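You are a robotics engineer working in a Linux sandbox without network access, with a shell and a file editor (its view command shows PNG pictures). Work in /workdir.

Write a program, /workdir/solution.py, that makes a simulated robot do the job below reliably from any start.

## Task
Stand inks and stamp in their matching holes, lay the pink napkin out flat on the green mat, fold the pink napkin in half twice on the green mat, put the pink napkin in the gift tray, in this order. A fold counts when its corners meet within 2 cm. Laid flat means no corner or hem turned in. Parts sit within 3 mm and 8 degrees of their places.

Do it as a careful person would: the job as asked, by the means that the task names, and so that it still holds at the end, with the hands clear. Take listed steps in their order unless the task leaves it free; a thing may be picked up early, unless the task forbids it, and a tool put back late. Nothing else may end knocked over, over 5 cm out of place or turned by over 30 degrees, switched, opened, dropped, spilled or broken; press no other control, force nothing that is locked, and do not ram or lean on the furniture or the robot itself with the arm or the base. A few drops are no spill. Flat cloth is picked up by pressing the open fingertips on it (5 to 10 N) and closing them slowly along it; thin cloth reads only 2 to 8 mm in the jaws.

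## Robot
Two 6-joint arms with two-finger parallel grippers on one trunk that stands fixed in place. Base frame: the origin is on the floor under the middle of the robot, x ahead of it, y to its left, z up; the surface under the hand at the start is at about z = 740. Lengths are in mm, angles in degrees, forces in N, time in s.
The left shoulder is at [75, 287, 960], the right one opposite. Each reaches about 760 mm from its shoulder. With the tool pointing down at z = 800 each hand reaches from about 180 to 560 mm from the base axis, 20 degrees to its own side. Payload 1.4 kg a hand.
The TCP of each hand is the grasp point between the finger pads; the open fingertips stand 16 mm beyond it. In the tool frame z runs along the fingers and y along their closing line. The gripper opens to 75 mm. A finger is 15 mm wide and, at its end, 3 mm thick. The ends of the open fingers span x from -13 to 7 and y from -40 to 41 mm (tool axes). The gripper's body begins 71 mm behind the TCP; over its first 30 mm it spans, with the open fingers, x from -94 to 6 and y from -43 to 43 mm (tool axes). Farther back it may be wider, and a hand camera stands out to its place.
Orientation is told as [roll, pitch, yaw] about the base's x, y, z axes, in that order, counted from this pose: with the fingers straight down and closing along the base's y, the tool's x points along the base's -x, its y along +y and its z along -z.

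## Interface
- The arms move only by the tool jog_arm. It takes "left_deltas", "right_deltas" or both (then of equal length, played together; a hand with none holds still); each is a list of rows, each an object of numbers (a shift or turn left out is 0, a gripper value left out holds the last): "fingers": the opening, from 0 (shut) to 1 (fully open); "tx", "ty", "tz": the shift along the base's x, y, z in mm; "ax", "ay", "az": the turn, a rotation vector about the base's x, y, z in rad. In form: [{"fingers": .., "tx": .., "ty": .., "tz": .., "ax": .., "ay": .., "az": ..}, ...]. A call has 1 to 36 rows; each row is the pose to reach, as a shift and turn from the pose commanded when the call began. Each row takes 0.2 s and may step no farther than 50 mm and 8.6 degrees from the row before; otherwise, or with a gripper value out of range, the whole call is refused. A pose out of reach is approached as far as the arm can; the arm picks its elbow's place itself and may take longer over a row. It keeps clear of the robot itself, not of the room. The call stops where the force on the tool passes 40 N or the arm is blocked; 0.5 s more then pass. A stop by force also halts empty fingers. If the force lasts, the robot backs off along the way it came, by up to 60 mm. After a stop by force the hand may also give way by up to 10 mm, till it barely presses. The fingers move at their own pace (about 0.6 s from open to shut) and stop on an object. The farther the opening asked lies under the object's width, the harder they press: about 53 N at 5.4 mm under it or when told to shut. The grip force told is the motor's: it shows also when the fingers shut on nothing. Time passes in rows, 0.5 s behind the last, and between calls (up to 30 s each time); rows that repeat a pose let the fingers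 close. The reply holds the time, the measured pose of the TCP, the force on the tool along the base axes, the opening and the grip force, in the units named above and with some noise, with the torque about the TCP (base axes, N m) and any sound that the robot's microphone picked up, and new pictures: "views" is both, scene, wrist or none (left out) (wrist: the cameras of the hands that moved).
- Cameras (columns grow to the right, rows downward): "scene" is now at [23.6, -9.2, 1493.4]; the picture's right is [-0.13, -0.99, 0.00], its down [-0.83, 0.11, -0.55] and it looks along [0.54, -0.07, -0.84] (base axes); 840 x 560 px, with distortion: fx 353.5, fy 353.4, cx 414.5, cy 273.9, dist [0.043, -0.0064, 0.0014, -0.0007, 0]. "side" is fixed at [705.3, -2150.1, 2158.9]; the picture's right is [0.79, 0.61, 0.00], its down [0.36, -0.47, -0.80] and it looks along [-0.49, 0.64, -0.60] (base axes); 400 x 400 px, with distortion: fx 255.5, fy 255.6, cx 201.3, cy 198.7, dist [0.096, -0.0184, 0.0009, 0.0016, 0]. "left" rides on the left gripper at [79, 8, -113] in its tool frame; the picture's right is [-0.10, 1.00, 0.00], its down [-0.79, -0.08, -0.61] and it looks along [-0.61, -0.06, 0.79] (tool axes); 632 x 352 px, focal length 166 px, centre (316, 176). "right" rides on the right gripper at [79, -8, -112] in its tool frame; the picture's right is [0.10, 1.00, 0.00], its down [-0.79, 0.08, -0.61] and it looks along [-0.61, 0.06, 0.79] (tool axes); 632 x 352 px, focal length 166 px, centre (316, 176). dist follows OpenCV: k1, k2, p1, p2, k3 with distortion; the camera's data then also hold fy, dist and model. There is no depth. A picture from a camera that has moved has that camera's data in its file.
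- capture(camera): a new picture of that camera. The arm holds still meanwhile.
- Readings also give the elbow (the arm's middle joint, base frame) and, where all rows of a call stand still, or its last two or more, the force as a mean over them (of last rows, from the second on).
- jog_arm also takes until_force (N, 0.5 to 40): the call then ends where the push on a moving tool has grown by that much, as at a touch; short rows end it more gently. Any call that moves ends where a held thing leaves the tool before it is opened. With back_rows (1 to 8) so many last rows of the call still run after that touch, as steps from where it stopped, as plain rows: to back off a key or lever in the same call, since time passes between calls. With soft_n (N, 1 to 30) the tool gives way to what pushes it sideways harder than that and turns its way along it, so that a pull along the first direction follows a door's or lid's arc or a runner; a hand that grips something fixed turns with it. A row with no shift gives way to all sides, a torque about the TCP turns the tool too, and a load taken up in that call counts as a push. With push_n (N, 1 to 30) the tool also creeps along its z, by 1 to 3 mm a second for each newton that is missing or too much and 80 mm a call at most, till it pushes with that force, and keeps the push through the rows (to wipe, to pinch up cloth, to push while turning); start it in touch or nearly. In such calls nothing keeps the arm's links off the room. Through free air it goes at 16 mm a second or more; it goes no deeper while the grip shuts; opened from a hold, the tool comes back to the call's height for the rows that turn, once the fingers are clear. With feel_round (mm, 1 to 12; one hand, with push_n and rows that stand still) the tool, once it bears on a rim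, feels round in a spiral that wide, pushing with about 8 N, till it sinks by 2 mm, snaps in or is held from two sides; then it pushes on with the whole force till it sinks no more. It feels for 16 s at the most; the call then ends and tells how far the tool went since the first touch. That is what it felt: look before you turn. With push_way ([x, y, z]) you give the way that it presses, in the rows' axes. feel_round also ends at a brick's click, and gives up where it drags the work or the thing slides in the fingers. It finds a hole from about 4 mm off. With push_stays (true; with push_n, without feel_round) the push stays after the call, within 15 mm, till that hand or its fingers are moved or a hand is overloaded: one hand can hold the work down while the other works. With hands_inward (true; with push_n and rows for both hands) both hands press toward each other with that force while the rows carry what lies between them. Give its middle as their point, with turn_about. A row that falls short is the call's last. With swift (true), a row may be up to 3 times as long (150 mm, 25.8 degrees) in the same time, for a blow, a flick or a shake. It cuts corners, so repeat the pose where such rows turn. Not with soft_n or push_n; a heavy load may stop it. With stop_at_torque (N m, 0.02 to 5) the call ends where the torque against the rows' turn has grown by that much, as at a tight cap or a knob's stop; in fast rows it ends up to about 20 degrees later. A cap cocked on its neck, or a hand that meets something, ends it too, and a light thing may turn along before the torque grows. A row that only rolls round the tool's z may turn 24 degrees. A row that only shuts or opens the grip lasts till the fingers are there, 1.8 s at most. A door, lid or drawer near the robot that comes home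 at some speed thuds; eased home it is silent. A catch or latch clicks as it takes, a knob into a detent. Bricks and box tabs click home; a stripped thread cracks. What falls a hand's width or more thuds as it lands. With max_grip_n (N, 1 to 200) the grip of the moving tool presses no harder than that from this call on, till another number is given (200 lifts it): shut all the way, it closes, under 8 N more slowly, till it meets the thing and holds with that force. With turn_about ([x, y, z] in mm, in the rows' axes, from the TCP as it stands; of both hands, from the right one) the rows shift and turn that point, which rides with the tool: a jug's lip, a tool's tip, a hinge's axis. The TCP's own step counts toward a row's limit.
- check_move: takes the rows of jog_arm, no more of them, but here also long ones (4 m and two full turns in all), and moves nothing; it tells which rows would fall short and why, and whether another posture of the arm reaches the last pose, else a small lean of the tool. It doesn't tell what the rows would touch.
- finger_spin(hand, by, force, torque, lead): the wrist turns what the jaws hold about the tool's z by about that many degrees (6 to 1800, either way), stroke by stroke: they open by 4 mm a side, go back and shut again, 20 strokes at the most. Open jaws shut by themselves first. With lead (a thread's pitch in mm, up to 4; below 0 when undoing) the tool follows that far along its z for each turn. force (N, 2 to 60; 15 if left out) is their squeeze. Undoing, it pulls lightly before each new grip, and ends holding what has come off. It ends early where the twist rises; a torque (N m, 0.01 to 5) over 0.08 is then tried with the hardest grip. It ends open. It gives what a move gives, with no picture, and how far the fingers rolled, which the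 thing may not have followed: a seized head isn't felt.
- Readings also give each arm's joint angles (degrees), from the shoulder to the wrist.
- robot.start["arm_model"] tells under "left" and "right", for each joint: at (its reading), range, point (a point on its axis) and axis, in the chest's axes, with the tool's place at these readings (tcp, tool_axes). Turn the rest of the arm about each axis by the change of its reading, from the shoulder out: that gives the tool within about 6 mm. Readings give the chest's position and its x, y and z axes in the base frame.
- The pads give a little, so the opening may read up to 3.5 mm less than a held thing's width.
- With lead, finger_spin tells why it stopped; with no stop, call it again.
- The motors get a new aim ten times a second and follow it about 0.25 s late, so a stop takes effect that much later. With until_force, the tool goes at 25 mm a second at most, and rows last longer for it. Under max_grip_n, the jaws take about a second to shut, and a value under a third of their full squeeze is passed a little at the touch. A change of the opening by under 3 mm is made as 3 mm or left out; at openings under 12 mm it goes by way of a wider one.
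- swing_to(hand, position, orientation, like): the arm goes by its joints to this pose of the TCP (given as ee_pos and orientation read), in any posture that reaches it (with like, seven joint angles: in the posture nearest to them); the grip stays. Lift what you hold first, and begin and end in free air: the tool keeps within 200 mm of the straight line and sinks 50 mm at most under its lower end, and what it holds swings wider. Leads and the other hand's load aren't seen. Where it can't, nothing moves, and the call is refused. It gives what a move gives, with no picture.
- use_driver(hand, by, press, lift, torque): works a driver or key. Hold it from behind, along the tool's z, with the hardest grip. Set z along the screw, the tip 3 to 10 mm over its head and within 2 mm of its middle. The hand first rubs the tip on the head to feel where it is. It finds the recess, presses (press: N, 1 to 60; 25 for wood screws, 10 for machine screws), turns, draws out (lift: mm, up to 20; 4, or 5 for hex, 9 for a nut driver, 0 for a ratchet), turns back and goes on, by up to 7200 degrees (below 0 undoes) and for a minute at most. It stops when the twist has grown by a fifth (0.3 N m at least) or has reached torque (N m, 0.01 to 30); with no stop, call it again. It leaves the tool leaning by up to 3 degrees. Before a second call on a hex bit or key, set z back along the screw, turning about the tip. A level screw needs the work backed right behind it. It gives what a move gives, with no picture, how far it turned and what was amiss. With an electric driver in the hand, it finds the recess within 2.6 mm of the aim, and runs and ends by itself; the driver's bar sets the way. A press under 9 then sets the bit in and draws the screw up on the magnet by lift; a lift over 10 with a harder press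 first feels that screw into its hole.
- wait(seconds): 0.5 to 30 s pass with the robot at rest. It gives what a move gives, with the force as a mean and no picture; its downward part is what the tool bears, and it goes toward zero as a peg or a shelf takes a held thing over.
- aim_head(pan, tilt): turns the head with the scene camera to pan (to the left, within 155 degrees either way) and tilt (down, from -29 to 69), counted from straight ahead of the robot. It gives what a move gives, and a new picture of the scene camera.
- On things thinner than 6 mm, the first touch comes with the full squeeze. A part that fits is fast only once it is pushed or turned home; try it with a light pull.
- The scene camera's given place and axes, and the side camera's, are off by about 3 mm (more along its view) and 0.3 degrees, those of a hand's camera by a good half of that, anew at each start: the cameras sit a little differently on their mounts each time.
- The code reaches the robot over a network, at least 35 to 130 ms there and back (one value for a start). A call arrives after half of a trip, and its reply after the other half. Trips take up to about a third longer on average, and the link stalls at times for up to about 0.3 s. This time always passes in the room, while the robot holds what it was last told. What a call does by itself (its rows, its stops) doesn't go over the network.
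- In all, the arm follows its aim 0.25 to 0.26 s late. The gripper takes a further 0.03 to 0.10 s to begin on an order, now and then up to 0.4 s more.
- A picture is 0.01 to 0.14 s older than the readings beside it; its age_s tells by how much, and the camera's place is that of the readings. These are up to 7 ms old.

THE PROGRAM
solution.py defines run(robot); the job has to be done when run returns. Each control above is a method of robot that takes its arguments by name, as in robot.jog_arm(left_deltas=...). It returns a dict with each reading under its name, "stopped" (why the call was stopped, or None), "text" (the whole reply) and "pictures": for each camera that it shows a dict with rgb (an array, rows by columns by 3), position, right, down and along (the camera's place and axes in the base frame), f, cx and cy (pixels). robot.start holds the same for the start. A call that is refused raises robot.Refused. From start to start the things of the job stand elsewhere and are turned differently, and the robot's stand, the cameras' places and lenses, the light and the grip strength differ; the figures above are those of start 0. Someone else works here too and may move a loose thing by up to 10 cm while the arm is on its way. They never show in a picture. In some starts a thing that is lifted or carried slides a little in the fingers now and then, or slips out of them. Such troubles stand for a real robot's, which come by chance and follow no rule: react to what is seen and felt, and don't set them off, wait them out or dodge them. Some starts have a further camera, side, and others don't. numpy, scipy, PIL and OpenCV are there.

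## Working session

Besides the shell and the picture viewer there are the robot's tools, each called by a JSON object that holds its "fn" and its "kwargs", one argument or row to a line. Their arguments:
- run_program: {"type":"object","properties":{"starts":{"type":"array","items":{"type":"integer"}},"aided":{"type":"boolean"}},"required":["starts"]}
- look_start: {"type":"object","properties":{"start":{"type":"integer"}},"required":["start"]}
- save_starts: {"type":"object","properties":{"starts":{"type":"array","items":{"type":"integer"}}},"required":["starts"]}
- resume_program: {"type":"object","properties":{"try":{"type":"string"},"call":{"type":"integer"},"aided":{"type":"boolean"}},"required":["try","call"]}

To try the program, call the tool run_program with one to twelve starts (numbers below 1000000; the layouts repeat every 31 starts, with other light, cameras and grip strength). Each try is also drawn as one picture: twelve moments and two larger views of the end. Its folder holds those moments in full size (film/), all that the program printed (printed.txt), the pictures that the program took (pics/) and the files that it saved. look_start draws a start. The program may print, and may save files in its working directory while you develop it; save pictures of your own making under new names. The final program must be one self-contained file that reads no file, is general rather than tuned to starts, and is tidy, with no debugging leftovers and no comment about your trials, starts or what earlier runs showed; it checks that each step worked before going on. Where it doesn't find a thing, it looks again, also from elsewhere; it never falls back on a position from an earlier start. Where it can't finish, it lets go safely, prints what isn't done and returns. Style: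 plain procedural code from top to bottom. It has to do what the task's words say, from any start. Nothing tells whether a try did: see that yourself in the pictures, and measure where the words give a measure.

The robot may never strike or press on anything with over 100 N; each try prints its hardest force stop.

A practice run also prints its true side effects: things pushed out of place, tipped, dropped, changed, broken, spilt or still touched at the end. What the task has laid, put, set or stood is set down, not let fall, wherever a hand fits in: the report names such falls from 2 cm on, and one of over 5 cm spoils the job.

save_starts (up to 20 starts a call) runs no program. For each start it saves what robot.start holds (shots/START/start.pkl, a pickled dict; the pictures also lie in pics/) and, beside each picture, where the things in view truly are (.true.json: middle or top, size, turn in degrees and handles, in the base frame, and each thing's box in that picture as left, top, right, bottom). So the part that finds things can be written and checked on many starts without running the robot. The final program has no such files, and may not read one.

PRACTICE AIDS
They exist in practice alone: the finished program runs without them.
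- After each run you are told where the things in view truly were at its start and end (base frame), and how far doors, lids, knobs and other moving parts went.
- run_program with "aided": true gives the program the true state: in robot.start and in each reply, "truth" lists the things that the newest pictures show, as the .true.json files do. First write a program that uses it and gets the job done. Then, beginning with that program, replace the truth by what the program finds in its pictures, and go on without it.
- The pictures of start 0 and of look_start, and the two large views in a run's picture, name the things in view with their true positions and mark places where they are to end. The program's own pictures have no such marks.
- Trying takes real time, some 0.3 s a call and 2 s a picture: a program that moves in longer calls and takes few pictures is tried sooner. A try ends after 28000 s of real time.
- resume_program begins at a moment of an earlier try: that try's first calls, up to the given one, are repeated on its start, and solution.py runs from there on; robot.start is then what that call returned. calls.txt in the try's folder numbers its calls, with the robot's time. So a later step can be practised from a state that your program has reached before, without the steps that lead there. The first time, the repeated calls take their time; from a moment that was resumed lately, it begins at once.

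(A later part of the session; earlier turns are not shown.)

```bash
cd /workdir; for s in 0 1 3; do echo "=== $s"; grep -E "\] (fold|before|centred|pinch 44|pinch 54|pinch 70|pinch 74|pinched|hanging|laid|JUDGE) ?" runs/082_start$s/printed.txt | grep -v "fold[12] open" | cut -c1-260; done
```

```text
=== 0
[460 746s r1170] pinch 44 12 [('l', [555, 160, -18, 9])] [[[-4, -4]], [[-1, -1]]] [2.1]
[543 911s r1529] fold 16 [511.3 -19.8   0.9] [427.7  26.6 -40. ] {'left': [137.0, -80.0, 1.0], 'right': [-137.0, 90.0, 1.0]}
[543 911s r1529] before [[-158, 152, 155, -158], [157, 151, -156, -154]] [ 4 12  2  9] [23.7, 23.5]
[549 925s r1542] centred left 138.5 162.7
[550 925s r1543] centred right 158.5 158.1
[563 952s r1602] pinch 44 7 [('l', [509, 117, -79, 1]), ('r', [513, -156, 91, 1])] [[[4, 0], [2, 2]], [[1, -2], [1, 3]], [[3, 0], [1, 2]]] [2.1, 2.1]
[563 952s r1602] pinched [[-138, 135, 138, -137], [156, 153, -159, -152]] [ 2 13  1  7] [2.1, 2.1]
[566 959s r1624] hanging [[207, 224, 234, 200], [147, 149, -161, -152]] [ 1 10 18 20] [2.1, 2.1]
[568 963s r1641] laid [[135, 130, 144, 144], [161, 155, -157, -150]] [ 2 16  4  1] [2.1, 2.1]
[572 971s r1656] JUDGE fold1 [ 16   7 312 311 318 305] rect [161 320] area 223 sides [320 154 315 159] [[135, 130, 145, 144], [161, 155, -157, -150]] [ 2 16  5  1]
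[578 992s r1673] fold 28 [475.9 -15.   51.7] [420.  -28.4 -20. ] {'left': [59.0, -90.0, 40.0], 'right': [-59.0, 84.0, 4.0]}
[578 992s r1673] before [[160, 154, -158, -152], [-76, -71, -76, -76]] [ 2 16  5  1] [75.0, 74.8]
[586 1008s r1685] centred left 160.4 160.9
[587 1009s r1686] centred right 160.2 163.2
[598 1036s r1782] pinch 70 10 [('l', [430, 21, -38, 40]), ('r', [523, -50, 136, 4])] [[[-9, 0], [4, 3]], [[4, -2], [1, -1]]] [2.9, 3.6]
[598 1036s r1782] pinched [[121, 109, -122, -119], [-81, -77, -78, -77]] [ 1 15  8  1] [2.9, 3.6]
[601 1043s r1820] hanging [[229, 241, 195, 213], [-62, -63, -67, -65]] [ 8 28 10 11] [2.9, 3.6]
[611 1057s r1867] JUDGE fold2 [18  6 18  5 10 15] rect [159 162] area 154 sides [147 160 159 155] [[184, 174, 175, 179], [-74, -76, -78, -73]] [ 5 20  2  5]
[650 1131s r2000] JUDGE tray [19  6 21  4  9 18] rect [158 165] area 156 sides [149 165 159 156] [[94, 81, 93, 93], [-25, -30, -33, -29]] [11 25  7 11]
[669 1159s r2040] JUDGE home [20  7 22  4  9 17] rect [161 167] area 159 sides [165 160 157 157] [[59, 45, 53, 55], [-12, -8, -18, -13]] [12 26  7 12]
[793 1392s r2735] pinch 44 12 [('l', [426, 79, 17, 3])] [[[0, 1]]] [1.9]
=== 1
[428 639s r944] fold 10 [442.9   1.3   2.4] [403.9  56.8 -40. ] {'left': [136.0, -80.0, 1.0], 'right': [-136.0, 90.0, 1.0]}
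[428 639s r944] before [[-153, -159, 154, 157], [-151, 150, 157, -157]] [3 1 1 1] [24.1, 24.1]
[436 656s r959] centred left 145.5 158.5
[437 657s r960] centred right 158.3 158.3
[451 682s r1029] pinch 44 7 [('l', [431, 136, -78, 1]), ('r', [449, -135, 92, 1])] [[[2, 0], [-4, 7]], [[1, 1], [0, -3]], [[1, 0], [2, -1]]] [1.8, 2.1]
[451 682s r1029] pinched [[-137, -133, 113, 138], [-150, 156, 168, -147]] [3 1 1 1] [1.8, 2.1]
[454 688s r1053] hanging [[204, 202, 217, 239], [-145, 155, 166, -144]] [19 19 36 19] [1.8, 2.1]
[456 692s r1068] laid [[143, 111, 115, 149], [-140, 169, 170, -144]] [1 4 4 1] [1.8, 2.1]
[463 703s r1086] JUDGE fold1 [310 315   3   7 310 315] rect [156 321] area 220 sides [314 153 319 155] [[143, 111, 115, 149], [-140, 169, 170, -144]] [1 4 4 1]
[495 770s r1207] fold 10 [447.4  22.1  -0.3] [403.9  56.8 -40. ] {'left': [137.0, -80.0, 1.0], 'right': [-137.0, 90.0, 1.0]}
[495 770s r1207] before [[-147, -153, 155, 151], [-162, 152, 154, -157]] [2 1 1 1] [38.1, 38.5]
[503 787s r1220] centred left 141.8 154.2
[504 788s r1220] centred right 153.4 153.7
[512 804s r1258] pinch 44 7 [('l', [448, 159, -80, 1]), ('r', [447, -115, 90, 1])] [[[2, -1], [3, 0]]] [2.1, 8.4]
[512 804s r1258] pinched [[-126, -133, 138, 136], [-163, 150, 152, -160]] [2 1 1 1] [2.1, 8.4]
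[515 811s r1276] hanging [[197, 233, 231, 228], [-155, 145, 154, -155]] [31 23 25 20] [2.1, 8.4]
[517 814s r1289] laid [[137, 136, 135, 151], [-163, 149, 156, -157]] [1 3 4 4] [2.1, 8.0]
[524 826s r1305] JUDGE fold1 [313 314   7  15 320 306] rect [160 324] area 222 sides [325 154 316 153] [[136, 136, 135, 150], [-164, 149, 156, -157]] [1 3 4 4]
[530 846s r1321] fold 18 [453.1   8.7  50.5] [380.  -43.2 -10. ] {'left': [57.0, -90.0, 36.0], 'right': [-57.0, 90.0, 4.0]}
[530 846s r1321] before [[-159, 154, 161, -153], [-66, -69, -68, -80]] [1 3 4 4] [74.9, 74.5]
[538 861s r1335] centred left 162.3 178.7
[539 862s r1336] centred right 159.2 162.2
[550 882s r1401] pinch 70 10 [('l', [409, 45, -40, 36]), ('r', [498, -26, 140, 4])] [[[0, -2], [0, 2]], [[-2, -2], [0, 1]]] [12.6, 2.4]
[550 882s r1401] pinched [[-145, 125, 124, -127], [-57, -74, -76, -72]] [1 3 4 2] [12.6, 2.4]
[553 890s r1435] hanging [[207, 222, 222, 172], [-109, -91, -92, -84]] [ 2 16 17 17] [0.0, 2.4]
[560 903s r1474] JUDGE fold2 [26 33  1 52 25 31] rect [155 179] area 149 sides [194 161 134 145] [[145, 122, 123, 112], [-110, -99, -100, -70]] [1 7 8 1]
[648 1082s r1963] pinch 44 12 [('r', [519, -107, 22, 9])] [[[-4, 2]]] [1.8]
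[713 1208s r2266] fold 10 [439.8  11.8   0.2] [403.9  56.8 -40. ] {'left': [137.0, -80.0, 1.0], 'right': [-137.0, 90.0, 1.0]}
[713 1208s r2266] before [[-150, 150, 158, -146], [153, 151, -157, -150]] [1 1 1 9] [24.1, 24.1]
[721 1224s r2283] centred left 125.8 155.9
[722 1225s r2284] centred right 158.3 157.9
[732 1241s r2334] pinch 44 7 [('l', [439, 148, -80, 1]), ('r', [440, -125, 90, 1])] [[[0, -2], [1, 1]]] [1.8, 1.8]
[732 1241s r2334] pinched [[-121, 132, 139, -129], [160, 151, -160, -145]] [2 1 1 9] [1.8, 1.8]
[735 1248s r2359] hanging [[216, 224, 221, 200], [168, 148, -156, -132]] [53 33 22 27] [1.8, 1.8]
[737 1252s r2376] laid [[91, 125, 149, 144], [172, 151, -157, -133]] [4 1 1 1] [1.8, 1.8]
[744 1264s r2404] JUDGE fold1 [ 40  24 308 309 333 284] rect [160 332] area 223 sides [334 153 320 156] [[91, 125, 149, 144], [172, 151, -157, -133]] [3 1 1 1]
[782 1334s r2581] fold 10 [412.  -18.5  -0. ] [403.9  56.8 -40. ] {'left': [137.0, -80.0, 1.0], 'right': [-137.0, 90.0, 1.0]}
[782 1334s r2581] before [[-153, 154, 160, -154], [156, 150, -154, -156]] [2 1 3 5] [24.5, 23.8]
[790 1351s r2595] centred left 112.6 159.4
[791 1352s r2596] centred right 156.6 160.1
[798 1367s r2632] pinch 44 7 [('l', [412, 119, -80, 1]), ('r', [414, -156, 90, 1])] [[[4, 0], [2, 2]]] [1.8, 1.8]
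[798 1367s r2632] pinched [[-124, 135, 138, -129], [163, 151, -157, -148]] [2 1 1 5] [1.8, 1.8]
[801 1374s r2655] hanging [[225, 253, 224, 209], [178, 157, -140, -125]] [72 54 19 22] [1.8, 1.8]
[803 1377s r2672] laid [[99, 133, 150, 147], [172, 153, -155, -135]] [12  1  1  1] [1.8, 1.8]
[810 1388s r2691] JUDGE fold1 [ 40  20 307 311 331 287] rect [158 334] area 223 sides [335 153 322 155] [[100, 133, 150, 147], [172, 152, -155, -135]] [10  1  1  1]
[853 1468s r2875] fold 10 [416.6 -15.4   1.1] [403.9  56.8 -40. ] {'left': [138.0, -80.0, 1.0], 'right': [-138.0, 90.0, 1.0]}
[853 1468s r2875] before [[-153, 151, 161, -153], [155, 156, -151, -156]] [2 1 1 5] [24.1, 23.4]
[861 1485s r2888] centred left 110.2 158.5
[862 1486s r2889] centred right 155.0 160.5
[870 1502s r2920] pinch 44 7 [('l', [414, 122, -79, 1]), ('r', [422, -153, 91, 1])] [[[2, 0], [1, -2]]] [2.1, 2.1]
[870 1502s r2920] pinched [[-133, 123, 142, -129], [155, 161, -150, -154]] [2 1 1 5] [2.1, 2.1]
[873 1509s r2940] hanging [[231, 285, 216, 211], [151, 111, -137, -153]] [15 61 20 20] [2.1, 2.1]
[875 1512s r2955] laid [[131, 121, 149, 146], [158, 129, -144, -153]] [6 2 4 1] [2.1, 2.1]
[882 1523s r2972] JUDGE fold1 [ 28   9 276 310 302 284] rect [158 318] area 221 sides [313 153 314 158] [[131, 122, 148, 146], [158, 132, -144, -152]] [6 2 4 1]
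[888 1544s r3001] fold 19 [452.3  15.7  53.8] [380.  -43.2 -10. ] {'left': [58.0, -90.0, 36.0], 'right': [-58.0, 90.0, 4.0]}
[888 1544s r3001] before [[154, 135, -149, -157], [-78, -73, -75, -72]] [5 5 4 1] [74.9, 74.5]
[896 1560s r3017] centred left 160.5 163.1
[897 1561s r3019] centred right 159.3 159.5
[908 1581s r3093] pinch 70 10 [('l', [405, 49, -36, 36]), ('r', [499, -18, 144, 4])] [[[-5, 1], [2, 4]], [[1, -2], [-1, 1]]] [13.6, 2.4]
[908 1581s r3093] pinched [[121, 105, -112, -124], [-83, -76, -82, -78]] [3 5 3 1] [13.6, 2.4]
[911 1589s r3127] hanging [[262, 251, 227, 240], [-98, -85, -109, -94]] [27 26 32 16] [0.0, 2.8]
[918 1601s r3163] JUDGE fold2 [25 21 23 17 13 16] rect [152 173] area 147 sides [191 132 131 155] [[116, 112, 106, 124], [-115, -90, -112, -101]] [12  5  3  7]
=== 3
[438 712s r1138] fold 10 [487.7 -23.6   0.4] [412.4  54.9 -45. ] {'left': [137.0, -80.0, 1.0], 'right': [-137.0, 90.0, 1.0]}
[438 712s r1138] before [[155, 158, -159, -153], [155, -160, -153, 157]] [1 5 1 1] [24.3, 23.8]
[446 728s r1150] centred left 151.4 160.3
[447 729s r1151] centred right 160.1 158.7
[463 754s r1202] pinch 44 7 [('l', [482, 113, -80, 1]), ('r', [488, -161, 90, 1])] [[[2, -1], [1, 5]], [[1, -3], [0, 1]], [[3, 1], [0, 1]]] [1.7, 1.7]
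[463 754s r1202] pinched [[131, 138, -140, -133], [158, -156, -154, 159]] [1 7 1 1] [1.7, 1.7]
[466 760s r1223] hanging [[217, 244, 216, 209], [153, -149, -156, 151]] [15 23 20  8] [1.7, 1.7]
[468 764s r1240] laid [[137, 151, 149, 136], [161, -155, -155, 161]] [1 7 1 1] [1.5, 1.7]
[475 775s r1258] JUDGE fold1 [315 316   7   1 315 316] rect [159 320] area 222 sides [318 154 317 157] [[136, 151, 149, 136], [161, -155, -155, 161]] [1 8 1 1]
[481 796s r1278] fold 14 [459.9   8.6  46.6] [380.  -30.1 -20. ] {'left': [58.0, -90.0, 40.0], 'right': [-58.0, 90.0, 4.0]}
[481 796s r1278] before [[158, -158, -158, 158], [-75, -80, -78, -74]] [1 8 1 1] [75.0, 74.9]
[489 811s r1290] centred left 161.7 164.4
[490 812s r1291] centred right 159.6 163.9
[504 843s r1402] pinch 70 10 [('l', [417, 47, -43, 40]), ('r', [504, -30, 137, 4])] [[[-5, 0], [4, 6]], [[0, 0], [0, -3]], [[-2, -1], [1, 0]]] [2.3, 3.2]
[504 843s r1402] pinched [[128, -125, -126, 137], [-74, -81, -81, -69]] [1 8 1 1] [2.3, 3.2]
[507 850s r1440] hanging [[224, 170, 202, 220], [-89, -71, -95, -83]] [20 25 18  5] [2.3, 3.2]
[509 854s r1467] laid [[135, 117, 132, 148], [-68, -61, -75, -59]] [3 0 2 1] [2.3, 3.2]
[513 862s r1484] JUDGE fold2 [18 21 21 15  7 29] rect [160 165] area 159 sides [166 161 155 158] [[134, 117, 132, 147], [-68, -61, -75, -59]] [3 0 2 1]
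[587 1011s r1861] pinch 44 12 [('l', [492, 150, -14, 3])] [[[-1, -1]]] [1.5]
[644 1121s r2088] fold 10 [474.1 -24.9  -0. ] [412.4  54.9 -45. ] {'left': [137.0, -80.0, 1.0], 'right': [-137.0, 90.0, 1.0]}
[644 1121s r2088] before [[157, -147, -154, 156], [-152, -149, 156, 154]] [2 9 1 3] [24.3, 23.8]
[652 1137s r2103] centred left 154.2 160.7
[653 1138s r2104] centred right 160.3 160.1
[670 1167s r2176] pinch 44 7 [('l', [471, 111, -80, 1]), ('r', [474, -162, 90, 1])] [[[1, -2], [-1, 6]], [[1, 0], [2, -2]], [[1, 1], [-1, 5]], [[-1, -2], [1, -2]]] [2.7, 2.1]
[670 1167s r2176] pinched [[136, -130, -126, 142], [-160, -142, 160, 151]] [2 9 1 1] [2.7, 2.1]
[673 1174s r2200] hanging [[214, 204, 247, 257], [-152, -132, 158, 150]] [17 32 53 32] [2.3, 2.1]
[675 1178s r2219] laid [[149, 134, 119, 151], [-159, -133, 164, 151]] [ 2  1 11  4] [2.3, 2.1]
[683 1193s r2241] JUDGE fold1 [ 29  34 298 309 324 284] rect [163 331] area 226 sides [332 168 325 149] [[148, 134, 120, 151], [-158, -133, 165, 151]] [ 2  1 10  3]
[727 1276s r2457] fold 10 [470.3 -20.1   1.9] [412.4  54.9 -45. ] {'left': [137.0, -80.0, 1.0], 'right': [-137.0, 90.0, 1.0]}
[727 1276s r2457] before [[158, -145, -154, 157], [-157, -147, 157, 152]] [5 8 1 1] [23.9, 24.1]
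[735 1292s r2471] centred left 108.3 161.1
[736 1292s r2472] centred right 157.6 162.6
[747 1315s r2527] pinch 44 7 [('l', [466, 117, -78, 1]), ('r', [477, -157, 92, 1])] [[[3, -1], [1, 5]], [[2, -2], [0, 2]]] [1.7, 1.7]
[747 1315s r2527] pinched [[142, -125, -124, 137], [-159, -140, 162, 156]] [4 8 1 1] [1.7, 1.7]
[750 1322s r2551] hanging [[223, 204, 224, 219], [-158, -136, 159, 144]] [19 32 42 18] [1.7, 1.7]
[759 1335s r2591] JUDGE fold1 [ 32  31 297 311 326 282] rect [161 333] area 224 sides [336 160 322 151] [[151, 136, 107, 134], [-156, -127, 168, 156]] [ 3  1 12  1]
[833 1476s r2913] fold 10 [486.7 -21.   -0.9] [412.4  54.9 -45. ] {'left': [137.0, -80.0, 1.0], 'right': [-137.0, 90.0, 1.0]}
[833 1476s r2913] before [[155, -145, -154, 156], [-159, -144, 159, 156]] [4 8 1 1] [23.9, 23.8]
[841 1492s r2926] centred left 153.6 160.2
[842 1493s r2927] centred right 159.5 159.1
[849 1511s r2971] pinch 44 7 [('l', [486, 116, -81, 1]), ('r', [484, -158, 89, 1])] [[[1, 0], [1, 2]]] [7.4, 1.7]
[849 1511s r2971] pinched [[138, -126, -130, 138], [-160, -141, 164, 156]] [3 8 1 1] [7.4, 1.7]
[852 1518s r2998] hanging [[228, 195, 229, 229], [-169, -148, 146, 140]] [21 34 23  6] [7.2, 1.7]
[854 1522s r3016] laid [[151, 137, 123, 142], [-164, -140, 161, 152]] [1 1 9 6] [7.2, 1.7]
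[862 1537s r3036] JUDGE fold1 [ 27  21 301 316 326 292] rect [159 329] area 223 sides [331 157 317 150] [[151, 137, 123, 142], [-164, -140, 161, 152]] [1 1 9 6]
[868 1557s r3058] fold 14 [459.8   2.4  49. ] [380.  -30.1 -20. ] {'left': [57.0, -90.0, 40.0], 'right': [-57.0, 90.0, 4.0]}
[868 1557s r3058] before [[-166, -141, 161, 150], [-69, -57, -64, -82]] [1 1 9 6] [74.7, 74.7]
[876 1572s r3075] centred left 168.0 162.9
[877 1573s r3076] centred right 162.8 172.3
[887 1597s r3157] pinch 70 10 [('l', [418, 42, -41, 40]), ('r', [506, -31, 139, 4])] [[[-5, -2], [0, 2]], [[2, -1], [1, 1]]] [2.9, 2.9]
[887 1597s r3157] pinched [[-129, -108, 128, 116], [-69, -56, -62, -79]] [ 1  1 10  5] [2.9, 2.9]
[890 1605s r3196] hanging [[206, 223, 235, 229], [-63, -50, -54, -72]] [ 9 31 26 38] [2.7, 3.0]
[892 1609s r3221] laid [[140, 122, 130, 120], [-52, -42, -45, -63]] [ 1  6 17 12] [2.7, 2.9]
[899 1620s r3241] JUDGE fold2 [21 20 14 24 19 22] rect [157 167] area 158 sides [156 168 152 161] [[140, 122, 130, 120], [-52, -42, -46, -64]] [ 1  6 17 12]
```

```bash
cd /workdir; cat runs/082_start*/printed.txt | grep -E "^stopped" | sed 's/[0-9.]\+/N/g' | sort | uniq -c | sort -rn | head -20
```

```text
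     48 stopped: stopped in row N (left hand): the held thing left the tool; the commanded pose is now the measured one
     33 stopped: stopped in row N (right hand): the held thing left the tool; the commanded pose is now the measured one
     10 stopped: stopped in row N (right hand): the force on the tool passed its limit at N N (the readings are from after the stop); the commanded pose is now the measured one
      3 stopped: stopped in row N (right hand): the arm was blocked; the commanded pose is now the measured one
      2 stopped: stopped in row N (left hand): the force on the tool passed its limit at N N (the readings are from after the stop); the commanded pose is now the measured one
      1 stopped: stopped in row N (left hand): the arm was blocked; the commanded pose is now the measured one
```

```bash
cd /workdir; for s in 5 6 7 10 11 13 15 16 17; do echo "=== $s"; grep -E "\] (before|centred|pinched|hanging|laid|JUDGE) ?" runs/082_start$s/printed.txt | grep -v "fold[12] open" | sed -E 's/ [0-9]+s r[0-9]+\]/]/; s/ area.*//' | awk '/centred/{printf "%s %s | ", $4,$5; next} {print}' | cut -c1-160; done
```

```text
=== 5
[423] before [[-159, -155, 157, 153], [-152, 151, 152, -161]] [2 1 1 1] [24.5, 24.5]
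121.3 154.7 | 158.2 156.8 | [438] pinched [[-137, -130, 138, 137], [-154, 154, 156, -160]] [2 1 1 1] [2.2, 1.8]
[441] hanging [[216, 228, 227, 237], [-153, 147, 157, -155]] [15 30 23 21] [2.2, 1.8]
[443] laid [[147, 114, 135, 145], [-158, 145, 151, -160]] [-1 13 17  0] [2.2, 1.8]
[450] JUDGE fold1 [304 312  22   3 309 307] rect [159 319]
[456] before [[-158, 146, 151, -160], [-74, -52, -73, -73]] [-1 13 18  1] [74.9, 74.9]
155.6 162.7 | 156.9 172.4 | [477] pinched [[-128, 118, 119, -114], [-77, -53, -77, -81]] [ 1 10 12  3] [2.5, 3.2]
[480] hanging [[202, 236, 232, 200], [-69, -64, -83, -75]] [ 1 28 33 16] [2.5, 3.2]
[482] laid [[143, 121, 115, 133], [-55, -62, -80, -63]] [ 1 17  8  1] [2.5, 3.2]
[490] JUDGE fold2 [28 25 21 12 37 21] rect [159 170]
[595] before [[152, 144, -156, -157], [160, -136, -164, 147]] [5 1 1 1] [24.5, 24.1]
158.4 161.3 | 159.5 151.5 | [617] pinched [[134, 124, -141, -129], [162, -137, -155, 153]] [5 1 1 1] [1.8, 1.8]
[620] hanging [[211, 211, 208, 212], [159, -135, -157, 147]] [16 29 14 14] [1.4, 1.8]
[622] laid [[135, 134, 144, 134], [161, -141, -160, 153]] [ 7  2 -1  5] [1.4, 1.8]
[629] JUDGE fold1 [300 312  21   7 319 293] rect [158 324]
[635] before [[159, -142, -161, 152], [-80, -64, -73, -79]] [ 8  2 -1  6] [74.5, 74.9]
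154.9 163.3 | 156.7 166.8 | [655] pinched [[130, -107, -129, 130], [-75, -66, -77, -73]] [7 2 3 6] [2.5, 3.2]
[658] hanging [[230, 214, 209, 226], [-82, -61, -71, -76]] [21 30  5 22] [2.5, 3.2]
[660] laid [[131, 112, 139, 130], [-72, -63, -66, -67]] [11  3  1  9] [2.5, 3.2]
[668] JUDGE fold2 [22 12 27  4 14 20] rect [159 163]
[884] before [[149, 138, -156, -155], [-162, 138, 155, -149]] [1 8 2 2] [23.8, 24.5]
141.8 154.6 | 156.8 152.9 | [901] pinched [[116, 114, -126, -134], [-166, 133, 161, -146]] [1 9 2 2] [2.2, 1.8]
[904] hanging [[232, 236, 213, 214], [-167, 129, 162, -147]] [35 34 41 24] [2.2, 1.8]
[906] laid [[130, 119, 97, 142], [-165, 134, 170, -141]] [-1  9  1  4] [2.2, 1.8]
[913] JUDGE fold1 [299 313  42  27 336 275] rect [159 334]
=== 6
[543] before [[-155, 154, 159, -155], [162, 151, -154, -154]] [1 5 6 1] [24.0, 23.8]
106.0 156.8 | 155.5 161.6 | [566] pinched [[-127, 136, 141, -139], [169, 153, -158, -146]] [1 6 7 1] [2.0, 2.0]
[569] hanging [[187, 216, 218, 208], [166, 148, -160, -143]] [25 14 15 15] [2.0, 2.0]
[571] laid [[113, 134, 152, 151], [173, 153, -159, -139]] [1 6 5 1] [2.0, 2.0]
[578] JUDGE fold1 [ 29  19 311 314 333 292] rect [159 330]
[613] before [[-148, 147, 153, -153], [163, 149, -161, -150]] [1 8 9 1] [38.2, 37.8]
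101.8 151.3 | 152.8 155.6 | [633] pinched [[-126, 136, 131, -137], [168, 146, -164, -144]] [1 9 9 1] [2.0, 1.8]
[636] hanging [[161, 233, 219, 204], [150, 141, -167, -149]] [36 18 21 23] [2.0, 1.8]
[638] laid [[52, 137, 146, 148], [164, 144, -166, -135]] [1 9 8 1] [2.0, 1.8]
[645] JUDGE fold1 [ 79  31 312 313 342 282] rect [161 326]
[651] before [[174, 154, -158, -127], [10, -66, -75, -77]] [1 9 8 1] [75.0, 74.8]
175.9 158.5 | 161.2 162.8 | [674] pinched [[161, 124, -110, -94], [15, -71, -96, -84]] [1 8 7 1] [16.0, 3.0]
[677] hanging [[262, 256, 239, 235], [17, -76, -99, -83]] [ 1 28 27 50] [12.0, 3.0]
[685] JUDGE fold2 [ 70  14  57 103 116  44] rect [139 162]
=== 7
[747] before [[-157, 146, 156, -148], [-157, -141, 157, 143]] [ 8 13  5 13] [24.4, 23.9]
157.1 161.2 | 168.8 152.2 | [775] pinched [[-129, 133, 135, -127], [-160, -139, 161, 143]] [ 7 13  4 13] [1.7, 1.9]
[778] hanging [[193, 235, 234, 205], [-159, -134, 162, 133]] [36 17 23 24] [1.7, 1.9]
[780] laid [[125, 144, 133, 134], [-164, -133, 165, 147]] [ 1 13  3  1] [1.7, 1.9]
[787] JUDGE fold1 [ 38  18 299 311 330 281] rect [168 329]
[793] before [[-166, -135, 164, 146], [-53, -74, -70, -71]] [ 1 13  3  1] [75.0, 74.8]
160.0 158.6 | 166.4 119.0 | [812] pinched [[-139, -98, 118, 120], [-47, -69, -79, -70]] [ 1 13  6  1] [2.3, 2.5]
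[815] hanging [[218, 197, 222, 212], [-56, -78, -78, -66]] [ 9 56 26 24] [2.1, 2.5]
[817] laid [[137, 100, 128, 130], [-34, -63, -67, -49]] [1 1 7 1] [2.1, 2.5]
[829] JUDGE fold2 [46 19 29 15 33 33] rect [166 171]
=== 10
[719] before [[154, -154, -158, 152], [153, 150, -158, -151]] [1 9 1 8] [23.5, 24.5]
120.0 162.1 | 160.6 161.0 | [745] pinched [[135, -135, -139, 135], [157, 149, -155, -152]] [1 9 1 8] [1.5, 1.9]
[748] hanging [[212, 202, 204, 243], [141, 137, -163, -154]] [ 2  2 21 28] [1.5, 1.7]
[750] laid [[133, 121, 148, 145], [154, 144, -155, -153]] [1 1 3 9] [1.5, 1.7]
[757] JUDGE fold1 [ 15   7 300 306 309 297] rect [161 319]
[763] before [[153, 144, -156, -153], [-74, -62, -75, -72]] [1 1 3 9] [75.0, 75.0]
156.9 168.2 | 167.7 152.2 | [790] pinched [[115, 106, -122, -120], [-74, -60, -79, -75]] [1 0 3 9] [2.4, 8.7]
[793] hanging [[214, 163, 154, 192], [-69, 13, -17, -77]] [17  2  1 31] [2.4, 8.8]
[795] laid [[125, 145, 138, 105], [-58, 9, -11, -64]] [1 1 4 7] [2.4, 8.8]
[808] JUDGE fold2 [70 61 22 21 48 83] rect [179 199]
=== 11
[479] before [[148, 155, -160, -158], [159, -153, -157, 145]] [14  1  1  1] [24.4, 23.9]
155.9 161.6 | 165.7 150.7 | [505] pinched [[128, 132, -149, -138], [156, -155, -154, 150]] [13  1  1  1] [2.1, 2.1]
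[508] hanging [[231, 203, 202, 208], [153, -143, -160, 144]] [16 29 15 10] [2.1, 2.1]
[510] laid [[135, 132, 146, 136], [159, -140, -161, 153]] [13  2  1  2] [2.1, 2.1]
[514] JUDGE fold1 [298 313  24  11 319 293] rect [161 323]
[520] before [[159, -140, -160, 154], [-74, -65, -78, -76]] [12  2  1  2] [75.0, 75.0]
157.9 164.8 | 162.5 157.1 | [540] pinched [[108, -119, -145, 125], [-91, -60, -71, -81]] [12  2  1  2] [2.1, 3.0]
[543] hanging [[228, 202, 181, 216], [-88, -44, -42, -78]] [24 29  1 16] [2.1, 3.0]
[545] laid [[125, 118, 157, 135], [-86, -48, -34, -75]] [11  3  1  4] [2.1, 3.0]
[553] JUDGE fold2 [37 46 41 14 59 31] rect [175 186]
[717] before [[-153, -150, 157, 140], [-150, 151, 152, -141]] [17  1  1  1] [23.7, 24.6]
135.9 159.3 | 164.9 155.9 | [745] pinched [[-139, -133, 140, 117], [-146, 156, 151, -148]] [16  1  1  1] [2.1, 2.1]
[748] hanging [[191, 213, 216, 207], [-151, 141, 146, -152]] [25  6  3 29] [2.1, 1.8]
[750] laid [[141, 124, 137, 141], [-151, 146, 157, -151]] [1 4 1 2] [2.1, 1.8]
[758] JUDGE fold1 [297 306  17   1 306 297] rect [160 317]
[764] before [[-152, 145, 155, -152], [-76, -64, -78, -76]] [1 4 1 2] [75.0, 75.0]
159.4 172.2 | 168.2 149.5 | [784] pinched [[-113, 122, 118, -110], [-83, -59, -76, -82]] [1 9 1 4] [2.5, 2.8]
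[787] hanging [[221, 227, 215, 210], [-65, -48, -66, -62]] [38 16 20 38] [2.5, 3.0]
[789] laid [[117, 136, 130, 94], [-73, -48, -69, -64]] [9 9 1 5] [2.5, 3.0]
[796] JUDGE fold2 [30 36 22 24 15 45] rect [163 176]
=== 13
[399] before [[-160, -147, 151, 154], [-155, 153, 157, -152]] [1 1 1 1] [24.0, 24.0]
152.7 155.1 | 159.9 158.6 | [421] pinched [[-141, -124, 132, 134], [-152, 156, 157, -152]] [1 1 1 1] [1.6, 1.6]
[424] hanging [[216, 214, 221, 241], [-157, 147, 152, -147]] [15 20 21 21] [1.6, 1.6]
[426] laid [[144, 128, 133, 146], [-158, 149, 154, -153]] [ 1  9 11  2] [1.6, 1.6]
[435] JUDGE fold1 [307 307   8   6 313 301] rect [159 322]
[441] before [[-157, 151, 156, -151], [-75, -68, -74, -78]] [ 1  9 11  2] [74.8, 74.8]
155.0 154.1 | 156.8 154.8 | [468] pinched [[-127, 117, 119, -120], [-75, -68, -73, -75]] [1 9 9 3] [2.4, 3.2]
[471] hanging [[206, 235, 236, 182], [-89, -77, -74, -76]] [17 24 22 25] [2.4, 3.2]
[473] laid [[127, 124, 125, 123], [-76, -62, -64, -75]] [ 2 11 13  1] [2.4, 3.2]
[480] JUDGE fold2 [16 16  3  3 16 16] rect [160 162]
[519] JUDGE tray [18 19  2  3 19 17] rect [159 163]
[537] JUDGE tray [22 23  3  1 23 22] rect [158 168]
[557] JUDGE home [21 24  2  2 23 22] rect [162 170]
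=== 15
[482] before [[152, 152, -160, -154], [-160, 151, 157, -156]] [4 2 1 1] [23.7, 23.7]
114.3 159.2 | 153.6 153.6 | [502] pinched [[134, 125, -137, -140], [-157, 157, 158, -153]] [5 5 1 1] [2.3, 1.8]
[505] hanging [[223, 250, 215, 214], [-153, 153, 158, -151]] [19 33 19 17] [2.2, 1.8]
[507] laid [[144, 119, 113, 145], [-153, 163, 168, -146]] [ 7 10  5  1] [2.2, 2.0]
[515] JUDGE fold1 [314 316  10   8 321 309] rect [158 321]
[521] before [[-163, 152, 159, -157], [-73, -76, -70, -75]] [ 7 10  5  1] [74.9, 74.8]
157.9 168.5 | 169.6 159.6 | [541] pinched [[-135, 122, 131, -132], [-66, -74, -69, -67]] [ 8 11  5  1] [2.3, 2.7]
[544] hanging [[215, 250, 242, 222], [-77, -78, -67, -73]] [27 33 15 27] [2.3, 2.7]
[546] laid [[128, 135, 147, 135], [-66, -71, -61, -60]] [ 1 10  6  1] [2.3, 2.7]
[557] JUDGE fold2 [11 13 15  8 19 12] rect [162 170]
[594] JUDGE tray [12 13 16  8 20 14] rect [161 171]
[610] JUDGE tray [12 13 16  8 19 14] rect [161 171]
[626] JUDGE tray [12 16 13  7 21 12] rect [163 171]
[642] JUDGE home [13 17 12  7 22 12] rect [159 170]
[823] before [[-153, -156, 150, 158], [154, -145, -158, 151]] [ 1 10  1  2] [24.3, 24.1]
135.4 153.3 | 159.6 154.1 | [842] pinched [[-125, -137, 135, 139], [161, -144, -158, 155]] [ 1 10  1  2] [2.0, 2.0]
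[845] hanging [[217, 202, 205, 232], [161, -141, -156, 153]] [21 19 20 11] [2.0, 1.8]
[847] laid [[115, 143, 145, 133], [168, -136, -152, 160]] [2 1 1 7] [2.0, 1.8]
[854] JUDGE fold1 [304 311  16  19 320 295] rect [157 325]
[860] before [[160, -144, -161, 151], [-59, -72, -72, -75]] [1 1 1 7] [74.9, 74.4]
177.9 172.1 | 163.6 161.3 | [880] pinched [[127, -112, -126, 114], [-47, -71, -70, -65]] [1 1 1 4] [2.3, 7.5]
=== 16
[545] before [[153, 139, -159, -155], [159, -136, -158, 154]] [8 1 3 1] [23.6, 24.0]
159.8 157.8 | 161.1 149.1 | [565] pinched [[137, 125, -134, -133], [163, -140, -158, 154]] [7 1 2 1] [1.6, 1.8]
[568] hanging [[217, 210, 210, 213], [166, -135, -163, 146]] [20 16 24 10] [1.6, 1.6]
[570] laid [[135, 141, 134, 136], [166, -136, -164, 149]] [ 5 -1  0  3] [1.6, 1.6]
[577] JUDGE fold1 [299 313  30  16 328 283] rect [170 327]
[583] before [[165, -135, -163, 149], [-72, -64, -56, -73]] [ 7 -1  0  3] [75.0, 74.8]
163.6 164.2 | 160.5 169.1 | [603] pinched [[126, -105, -136, 114], [-69, -67, -48, -70]] [8 1 3 3] [3.0, 2.8]
[606] hanging [[227, 213, 200, 224], [-63, -68, -57, -67]] [20 39  5 33] [2.8, 2.8]
[608] laid [[128, 101, 140, 116], [-66, -62, -50, -63]] [16  8  1  6] [2.8, 2.8]
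[615] JUDGE fold2 [28 28 42 16 24 15] rect [168 168]
=== 17
[570] before [[-156, -156, 157, 145], [-159, 156, 155, -153]] [ 3  1  1 11] [24.3, 24.3]
159.0 161.0 | 157.5 152.3 | [586] pinched [[-135, -134, 136, 125], [-154, 156, 157, -154]] [ 4  1  1 11] [2.0, 1.8]
[589] hanging [[228, 204, 215, 241], [-157, 148, 149, -155]] [20  7  7 28] [2.0, 1.8]
[591] laid [[140, 136, 137, 137], [-158, 157, 158, -155]] [ 1  1  2 12] [2.0, 2.0]
[598] JUDGE fold1 [314 312   1  11 313 313] rect [159 318]
[604] before [[-157, 157, 157, -156], [-76, -75, -75, -72]] [ 1  1  2 12] [75.0, 75.0]
158.4 161.0 | 159.8 157.4 | [623] pinched [[-137, 124, 120, -130], [-72, -75, -78, -68]] [ 1  1  1 13] [2.3, 2.9]
[626] hanging [[199, 225, 225, 192], [-69, -70, -77, -59]] [ 4 13 19  5] [2.3, 2.9]
[628] laid [[140, 135, 132, 125], [-64, -64, -69, -47]] [1 3 4 1] [2.3, 2.9]
[640] JUDGE fold2 [ 5 23  6 22 10 19] rect [155 162]
```

```bash
cd /workdir; cat dev/tv.py dev/pk.py dev/lib.py; ls runs/082_start3 | tr '\n' ' '
```

```text
# tv.py out cols size scale files...
exec(open('/workdir/dev/lib.py').read())
r=[topview(f,int(sys.argv[3]),float(sys.argv[4])) for f in sys.argv[5:]]
montage(sys.argv[1],[a[0] for a in r],int(sys.argv[2]),[a[2] for a in r])
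# pk.py out cols scale crop files...   montage of kept pictures
import sys,pickle,cv2,numpy as np
out,cols,sc=sys.argv[1],int(sys.argv[2]),float(sys.argv[3])
crop=None if sys.argv[4]=='-' else list(map(int,sys.argv[4].split(',')))
ims=[]
for f in sys.argv[5:]:
    pic=pickle.load(open(f,'rb'))[0];im=pic['rgb'][:,:,::-1]
    if 'side' in pic:
        if crop: im=im[crop[1]:crop[3],crop[0]:crop[2]]
        s=sc
    else:
        im=im[90:430,200:660];s=sc*((crop[3]-crop[1]) if crop else 352)/340
    im=cv2.resize(im,None,fx=s,fy=s,interpolation=cv2.INTER_CUBIC if s>1 else cv2.INTER_AREA)
    cv2.putText(im,f.split('/')[-1][:-4],(4,14),0,0.5,(0,255,255),1);ims.append(im)
H=max(i.shape[0] for i in ims);W=max(i.shape[1] for i in ims)
M=np.zeros(((len(ims)+cols-1)//cols*H,cols*W,3),np.uint8)
for k,i in enumerate(ims): M[k//cols*H:k//cols*H+i.shape[0],k%cols*W:k%cols*W+i.shape[1]]=i
cv2.imwrite(out,M)
import glob,pickle,json,sys,time
exec(''.join(open(f).read() for f in sorted(glob.glob('/workdir/dev/p[0-9]_*.py'))))
np.set_printoptions(precision=1,suppress=True,linewidth=200)
def load(f): return pickle.load(open(f,'rb'))
def montage(out,ims,cols,names=None):
    H=max(i.shape[0] for i in ims);W=max(i.shape[1] for i in ims)
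    M=np.zeros(((len(ims)+cols-1)//cols*H,cols*W,3),np.uint8)
    for k,i in enumerate(ims):
        i=np.ascontiguousarray(np.clip(i,0,255).astype(np.uint8))
        if i.ndim==2: i=np.dstack([i]*3)
        if names: cv2.putText(i,str(names[k]),(4,14),0,0.45,(255,255,0),1)
        M[k//cols*H:k//cols*H+i.shape[0],k%cols*W:k%cols*W+i.shape[1]]=i
    cv2.imwrite(out,M[:,:,::-1])
def ortho(pic,frame,u,v,z):
    U,V=np.meshgrid(u,v)
    uv=project(pic,from_frame(frame,np.stack([U,V],-1),z)).astype(np.float32)
    return cv2.remap(pic['rgb'],uv[...,0],uv[...,1],cv2.INTER_CUBIC)

def say(*a): print(*a)
def keep(S,pic,tag=''): return pic
def naplog(tag): pass
def topview(f,size=400,scale=1.6,centre=None):
    pic,T,H,W,mat=load(f);off=mat[:2]-T['green mat_top']['top'][:2]
    line=pic.get('line');c=(line.min(0)+line.max(0))/2 if centre is None and line is not None else (mat[:2] if centre is None else centre)
    u=(size/2-np.arange(size))*scale;U,V=np.meshgrid(u,u,indexing='ij')
    uv=project(pic,from_frame(np.r_[c,0],np.stack([U,V],-1),744)).astype(np.float32)
    im=cv2.remap(pic['rgb'],uv[...,0],uv[...,1],cv2.INTER_CUBIC)
    px=lambda p:np.int32(np.round((size/2-(np.asarray(p)[...,:2]-c)/scale)[...,::-1]))
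    if line is not None:
        for p in px(line[::4]): cv2.circle(im,tuple(map(int,p)),0,(0,0,255),-1)
    for k,p in enumerate(T['pink napkin']['own_corners']):
        q=tuple(map(int,px(np.array(p[:2])+off)));cv2.circle(im,q,3,(255,255,0),1);cv2.putText(im,str(k),(q[0]+4,q[1]-4),0,0.4,(255,255,0),1)
    return im,px,f.split('/')[-2][4:]+' '+f.split('/')[-1][:-4].replace('_head','')+' %.2f'%T['pink napkin']['lies_open']
calls.txt ck_flat438.pkl ck_flat644.pkl ck_flat727.pkl ck_flat833.pkl ck_fold1_475.pkl ck_fold1_683.pkl ck_fold1_759.pkl ck_fold1_862.pkl ck_fold2_513.pkl ck_fold2_899.pkl ck_parts.pkl ck_ready.pkl film film.png p029_head_survey.pkl p031_right_brown.pkl p038_right_brown.pkl p041_right_held.pkl p048_head_survey.pkl p050_left_brown.pkl p057_left_brown.pkl p062_left_held.pkl p065_left_hole.pkl p069_left_hole.pkl p083_left_inbrown.pkl p085_head_survey.pkl p087_right_green.pkl p092_right_green.pkl p096_right_held.pkl p103_head_survey.pkl p105_left_green.pkl p112_left_green.pkl p118_left_held.pkl p121_left_hole.pkl p124_left_hole.pkl p138_left_ingreen.pkl p140_head_survey.pkl p142_right_yellow.pkl p150_right_yellow.pkl p156_right_held.pkl p163_head_survey.pkl p165_right_lying.pkl p180_head_survey.pkl p182_left_yellow.pkl p188_left_yellow.pkl p191_left_held.pkl p194_left_hole.pkl p198_left_hole.pkl p210_left_inyellow.pkl p212_head_survey.pkl p214_right_red.pkl p219_right_red.pkl p222_right_held.pkl p229_head_survey.pkl p231_left_red.pkl p239_left_red.pkl p243_left_held.pkl p246_left_hole.pkl p249_left_hole.pkl p264_left_inred.pkl p266_head_survey.pkl p268_right_blue.pkl p275_right_blue.pkl p279_right_held.pkl p286_head_survey.pkl p288_left_blue.pkl p296_left_blue.pkl p299_left_held.pkl p302_left_hole.pkl p306_left_hole.pkl p317_left_inblue.pkl p319_head_survey.pkl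 p337_head_.pkl p349_head_kite.pkl p362_head_open.pkl p374_head_kite.pkl p400_head_open.pkl p428_head_hang.pkl p438_head_pull.pkl p446_left_centre.pkl p447_right_centre.pkl p467_head_hang.pkl p475_head_fold1.pkl p477_right_close.pkl p480_left_close.pkl p489_left_centre.pkl p490_right_centre.pkl p508_head_hang.pkl p513_head_fold2.pkl p515_right_close.pkl p517_right_close.pkl p519_head_fold2.pkl p539_head_kite.pkl p565_head_open.pkl p604_head_spread.pkl p615_head_pull.pkl p633_head_spread.pkl p644_head_pull.pkl p652_left_centre.pkl p653_right_centre.pkl p674_head_hang.pkl p683_head_fold1.pkl p684_head_fold1.pkl p715_head_hang.pkl p727_head_pull.pkl p735_left_centre.pkl p736_right_centre.pkl p751_head_hang.pkl p759_head_fold1.pkl p760_head_fold1.pkl p785_head_hang.pkl p810_head_hang.pkl p821_head_pull.pkl p833_head_pull.pkl p841_left_centre.pkl p842_right_centre.pkl p853_head_hang.pkl p862_head_fold1.pkl p864_right_close.pkl p867_left_close.pkl p876_left_centre.pkl p877_right_centre.pkl p891_head_hang.pkl p899_head_fold2.pkl p901_right_close.pkl p903_right_close.pkl p905_head_fold2.pkl pics printed.txt solution.py 
```

```bash
cd /workdir; R=runs/082_start; python3 dev/tv.py /tmp/a.png 4 440 0.9 ${R}3/p438_head_pull.pkl ${R}3/p644_head_pull.pkl ${R}3/p683_head_fold1.pkl ${R}3/p759_head_fold1.pkl ${R}16/p545_head_pull.pkl ${R}16/p577_head_fold1.pkl ${R}5/p595_head_pull.pkl ${R}5/p629_head_fold1.pkl ${R}6/p543_head_pull.pkl ${R}6/p578_head_fold1.pkl ${R}1/p713_head_pull.pkl ${R}1/p744_head_fold1.pkl
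```

```text
(no output)
```

View /tmp/a.png

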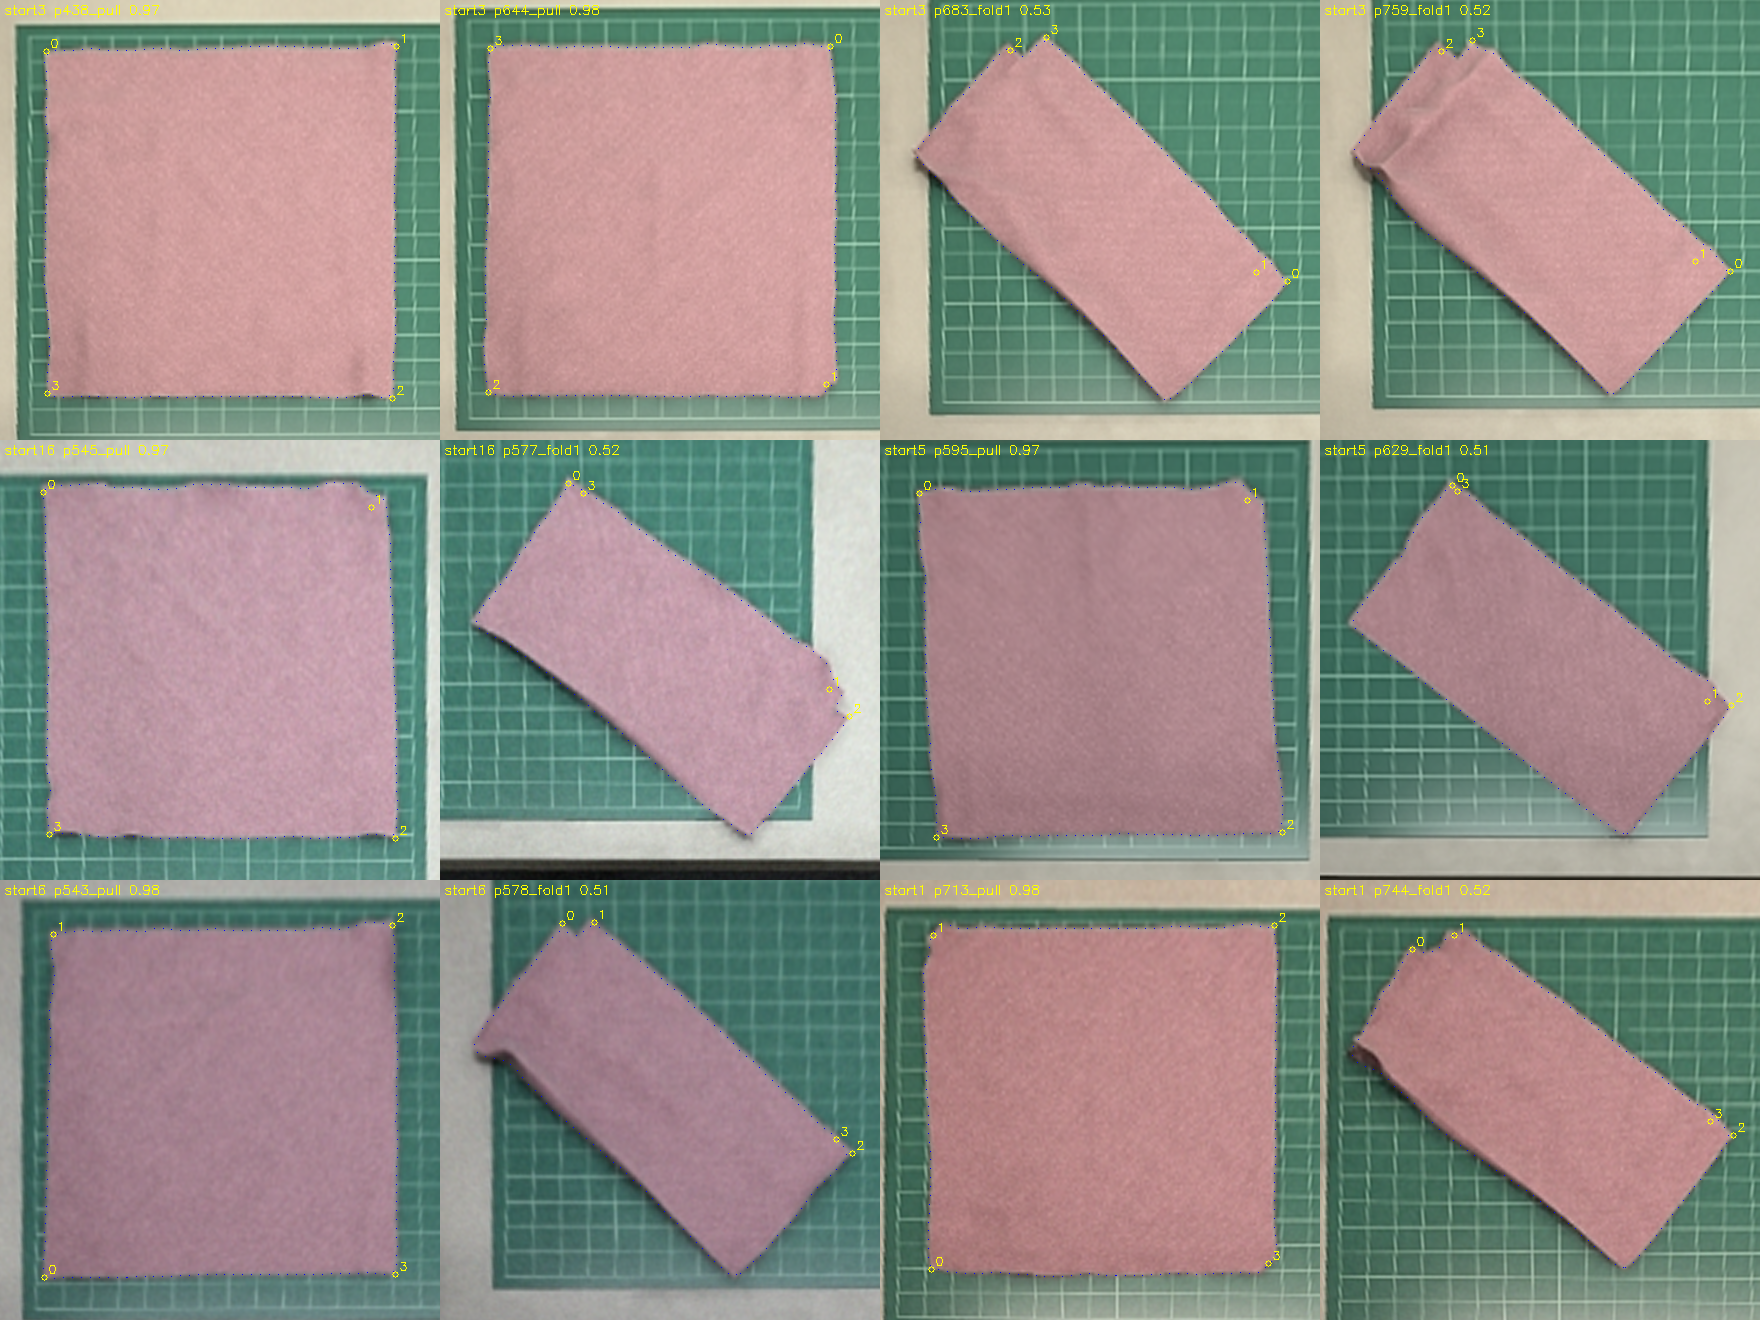

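```bash
cd /workdir; R=runs/082_start; ls ${R}*/p*_close.pkl | wc -l; python3 dev/pk.py /tmp/a.png 3 1.0 - ${R}3/p515_right_close.pkl ${R}3/p517_right_close.pkl ${R}3/p477_right_close.pkl $(ls ${R}13/p*_close.pkl | tail -3) $(ls ${R}15/p*_close.pkl | sed -n '3,5p')  $(ls ${R}11/p*_close.pkl | head -3)
```

```text
64
```

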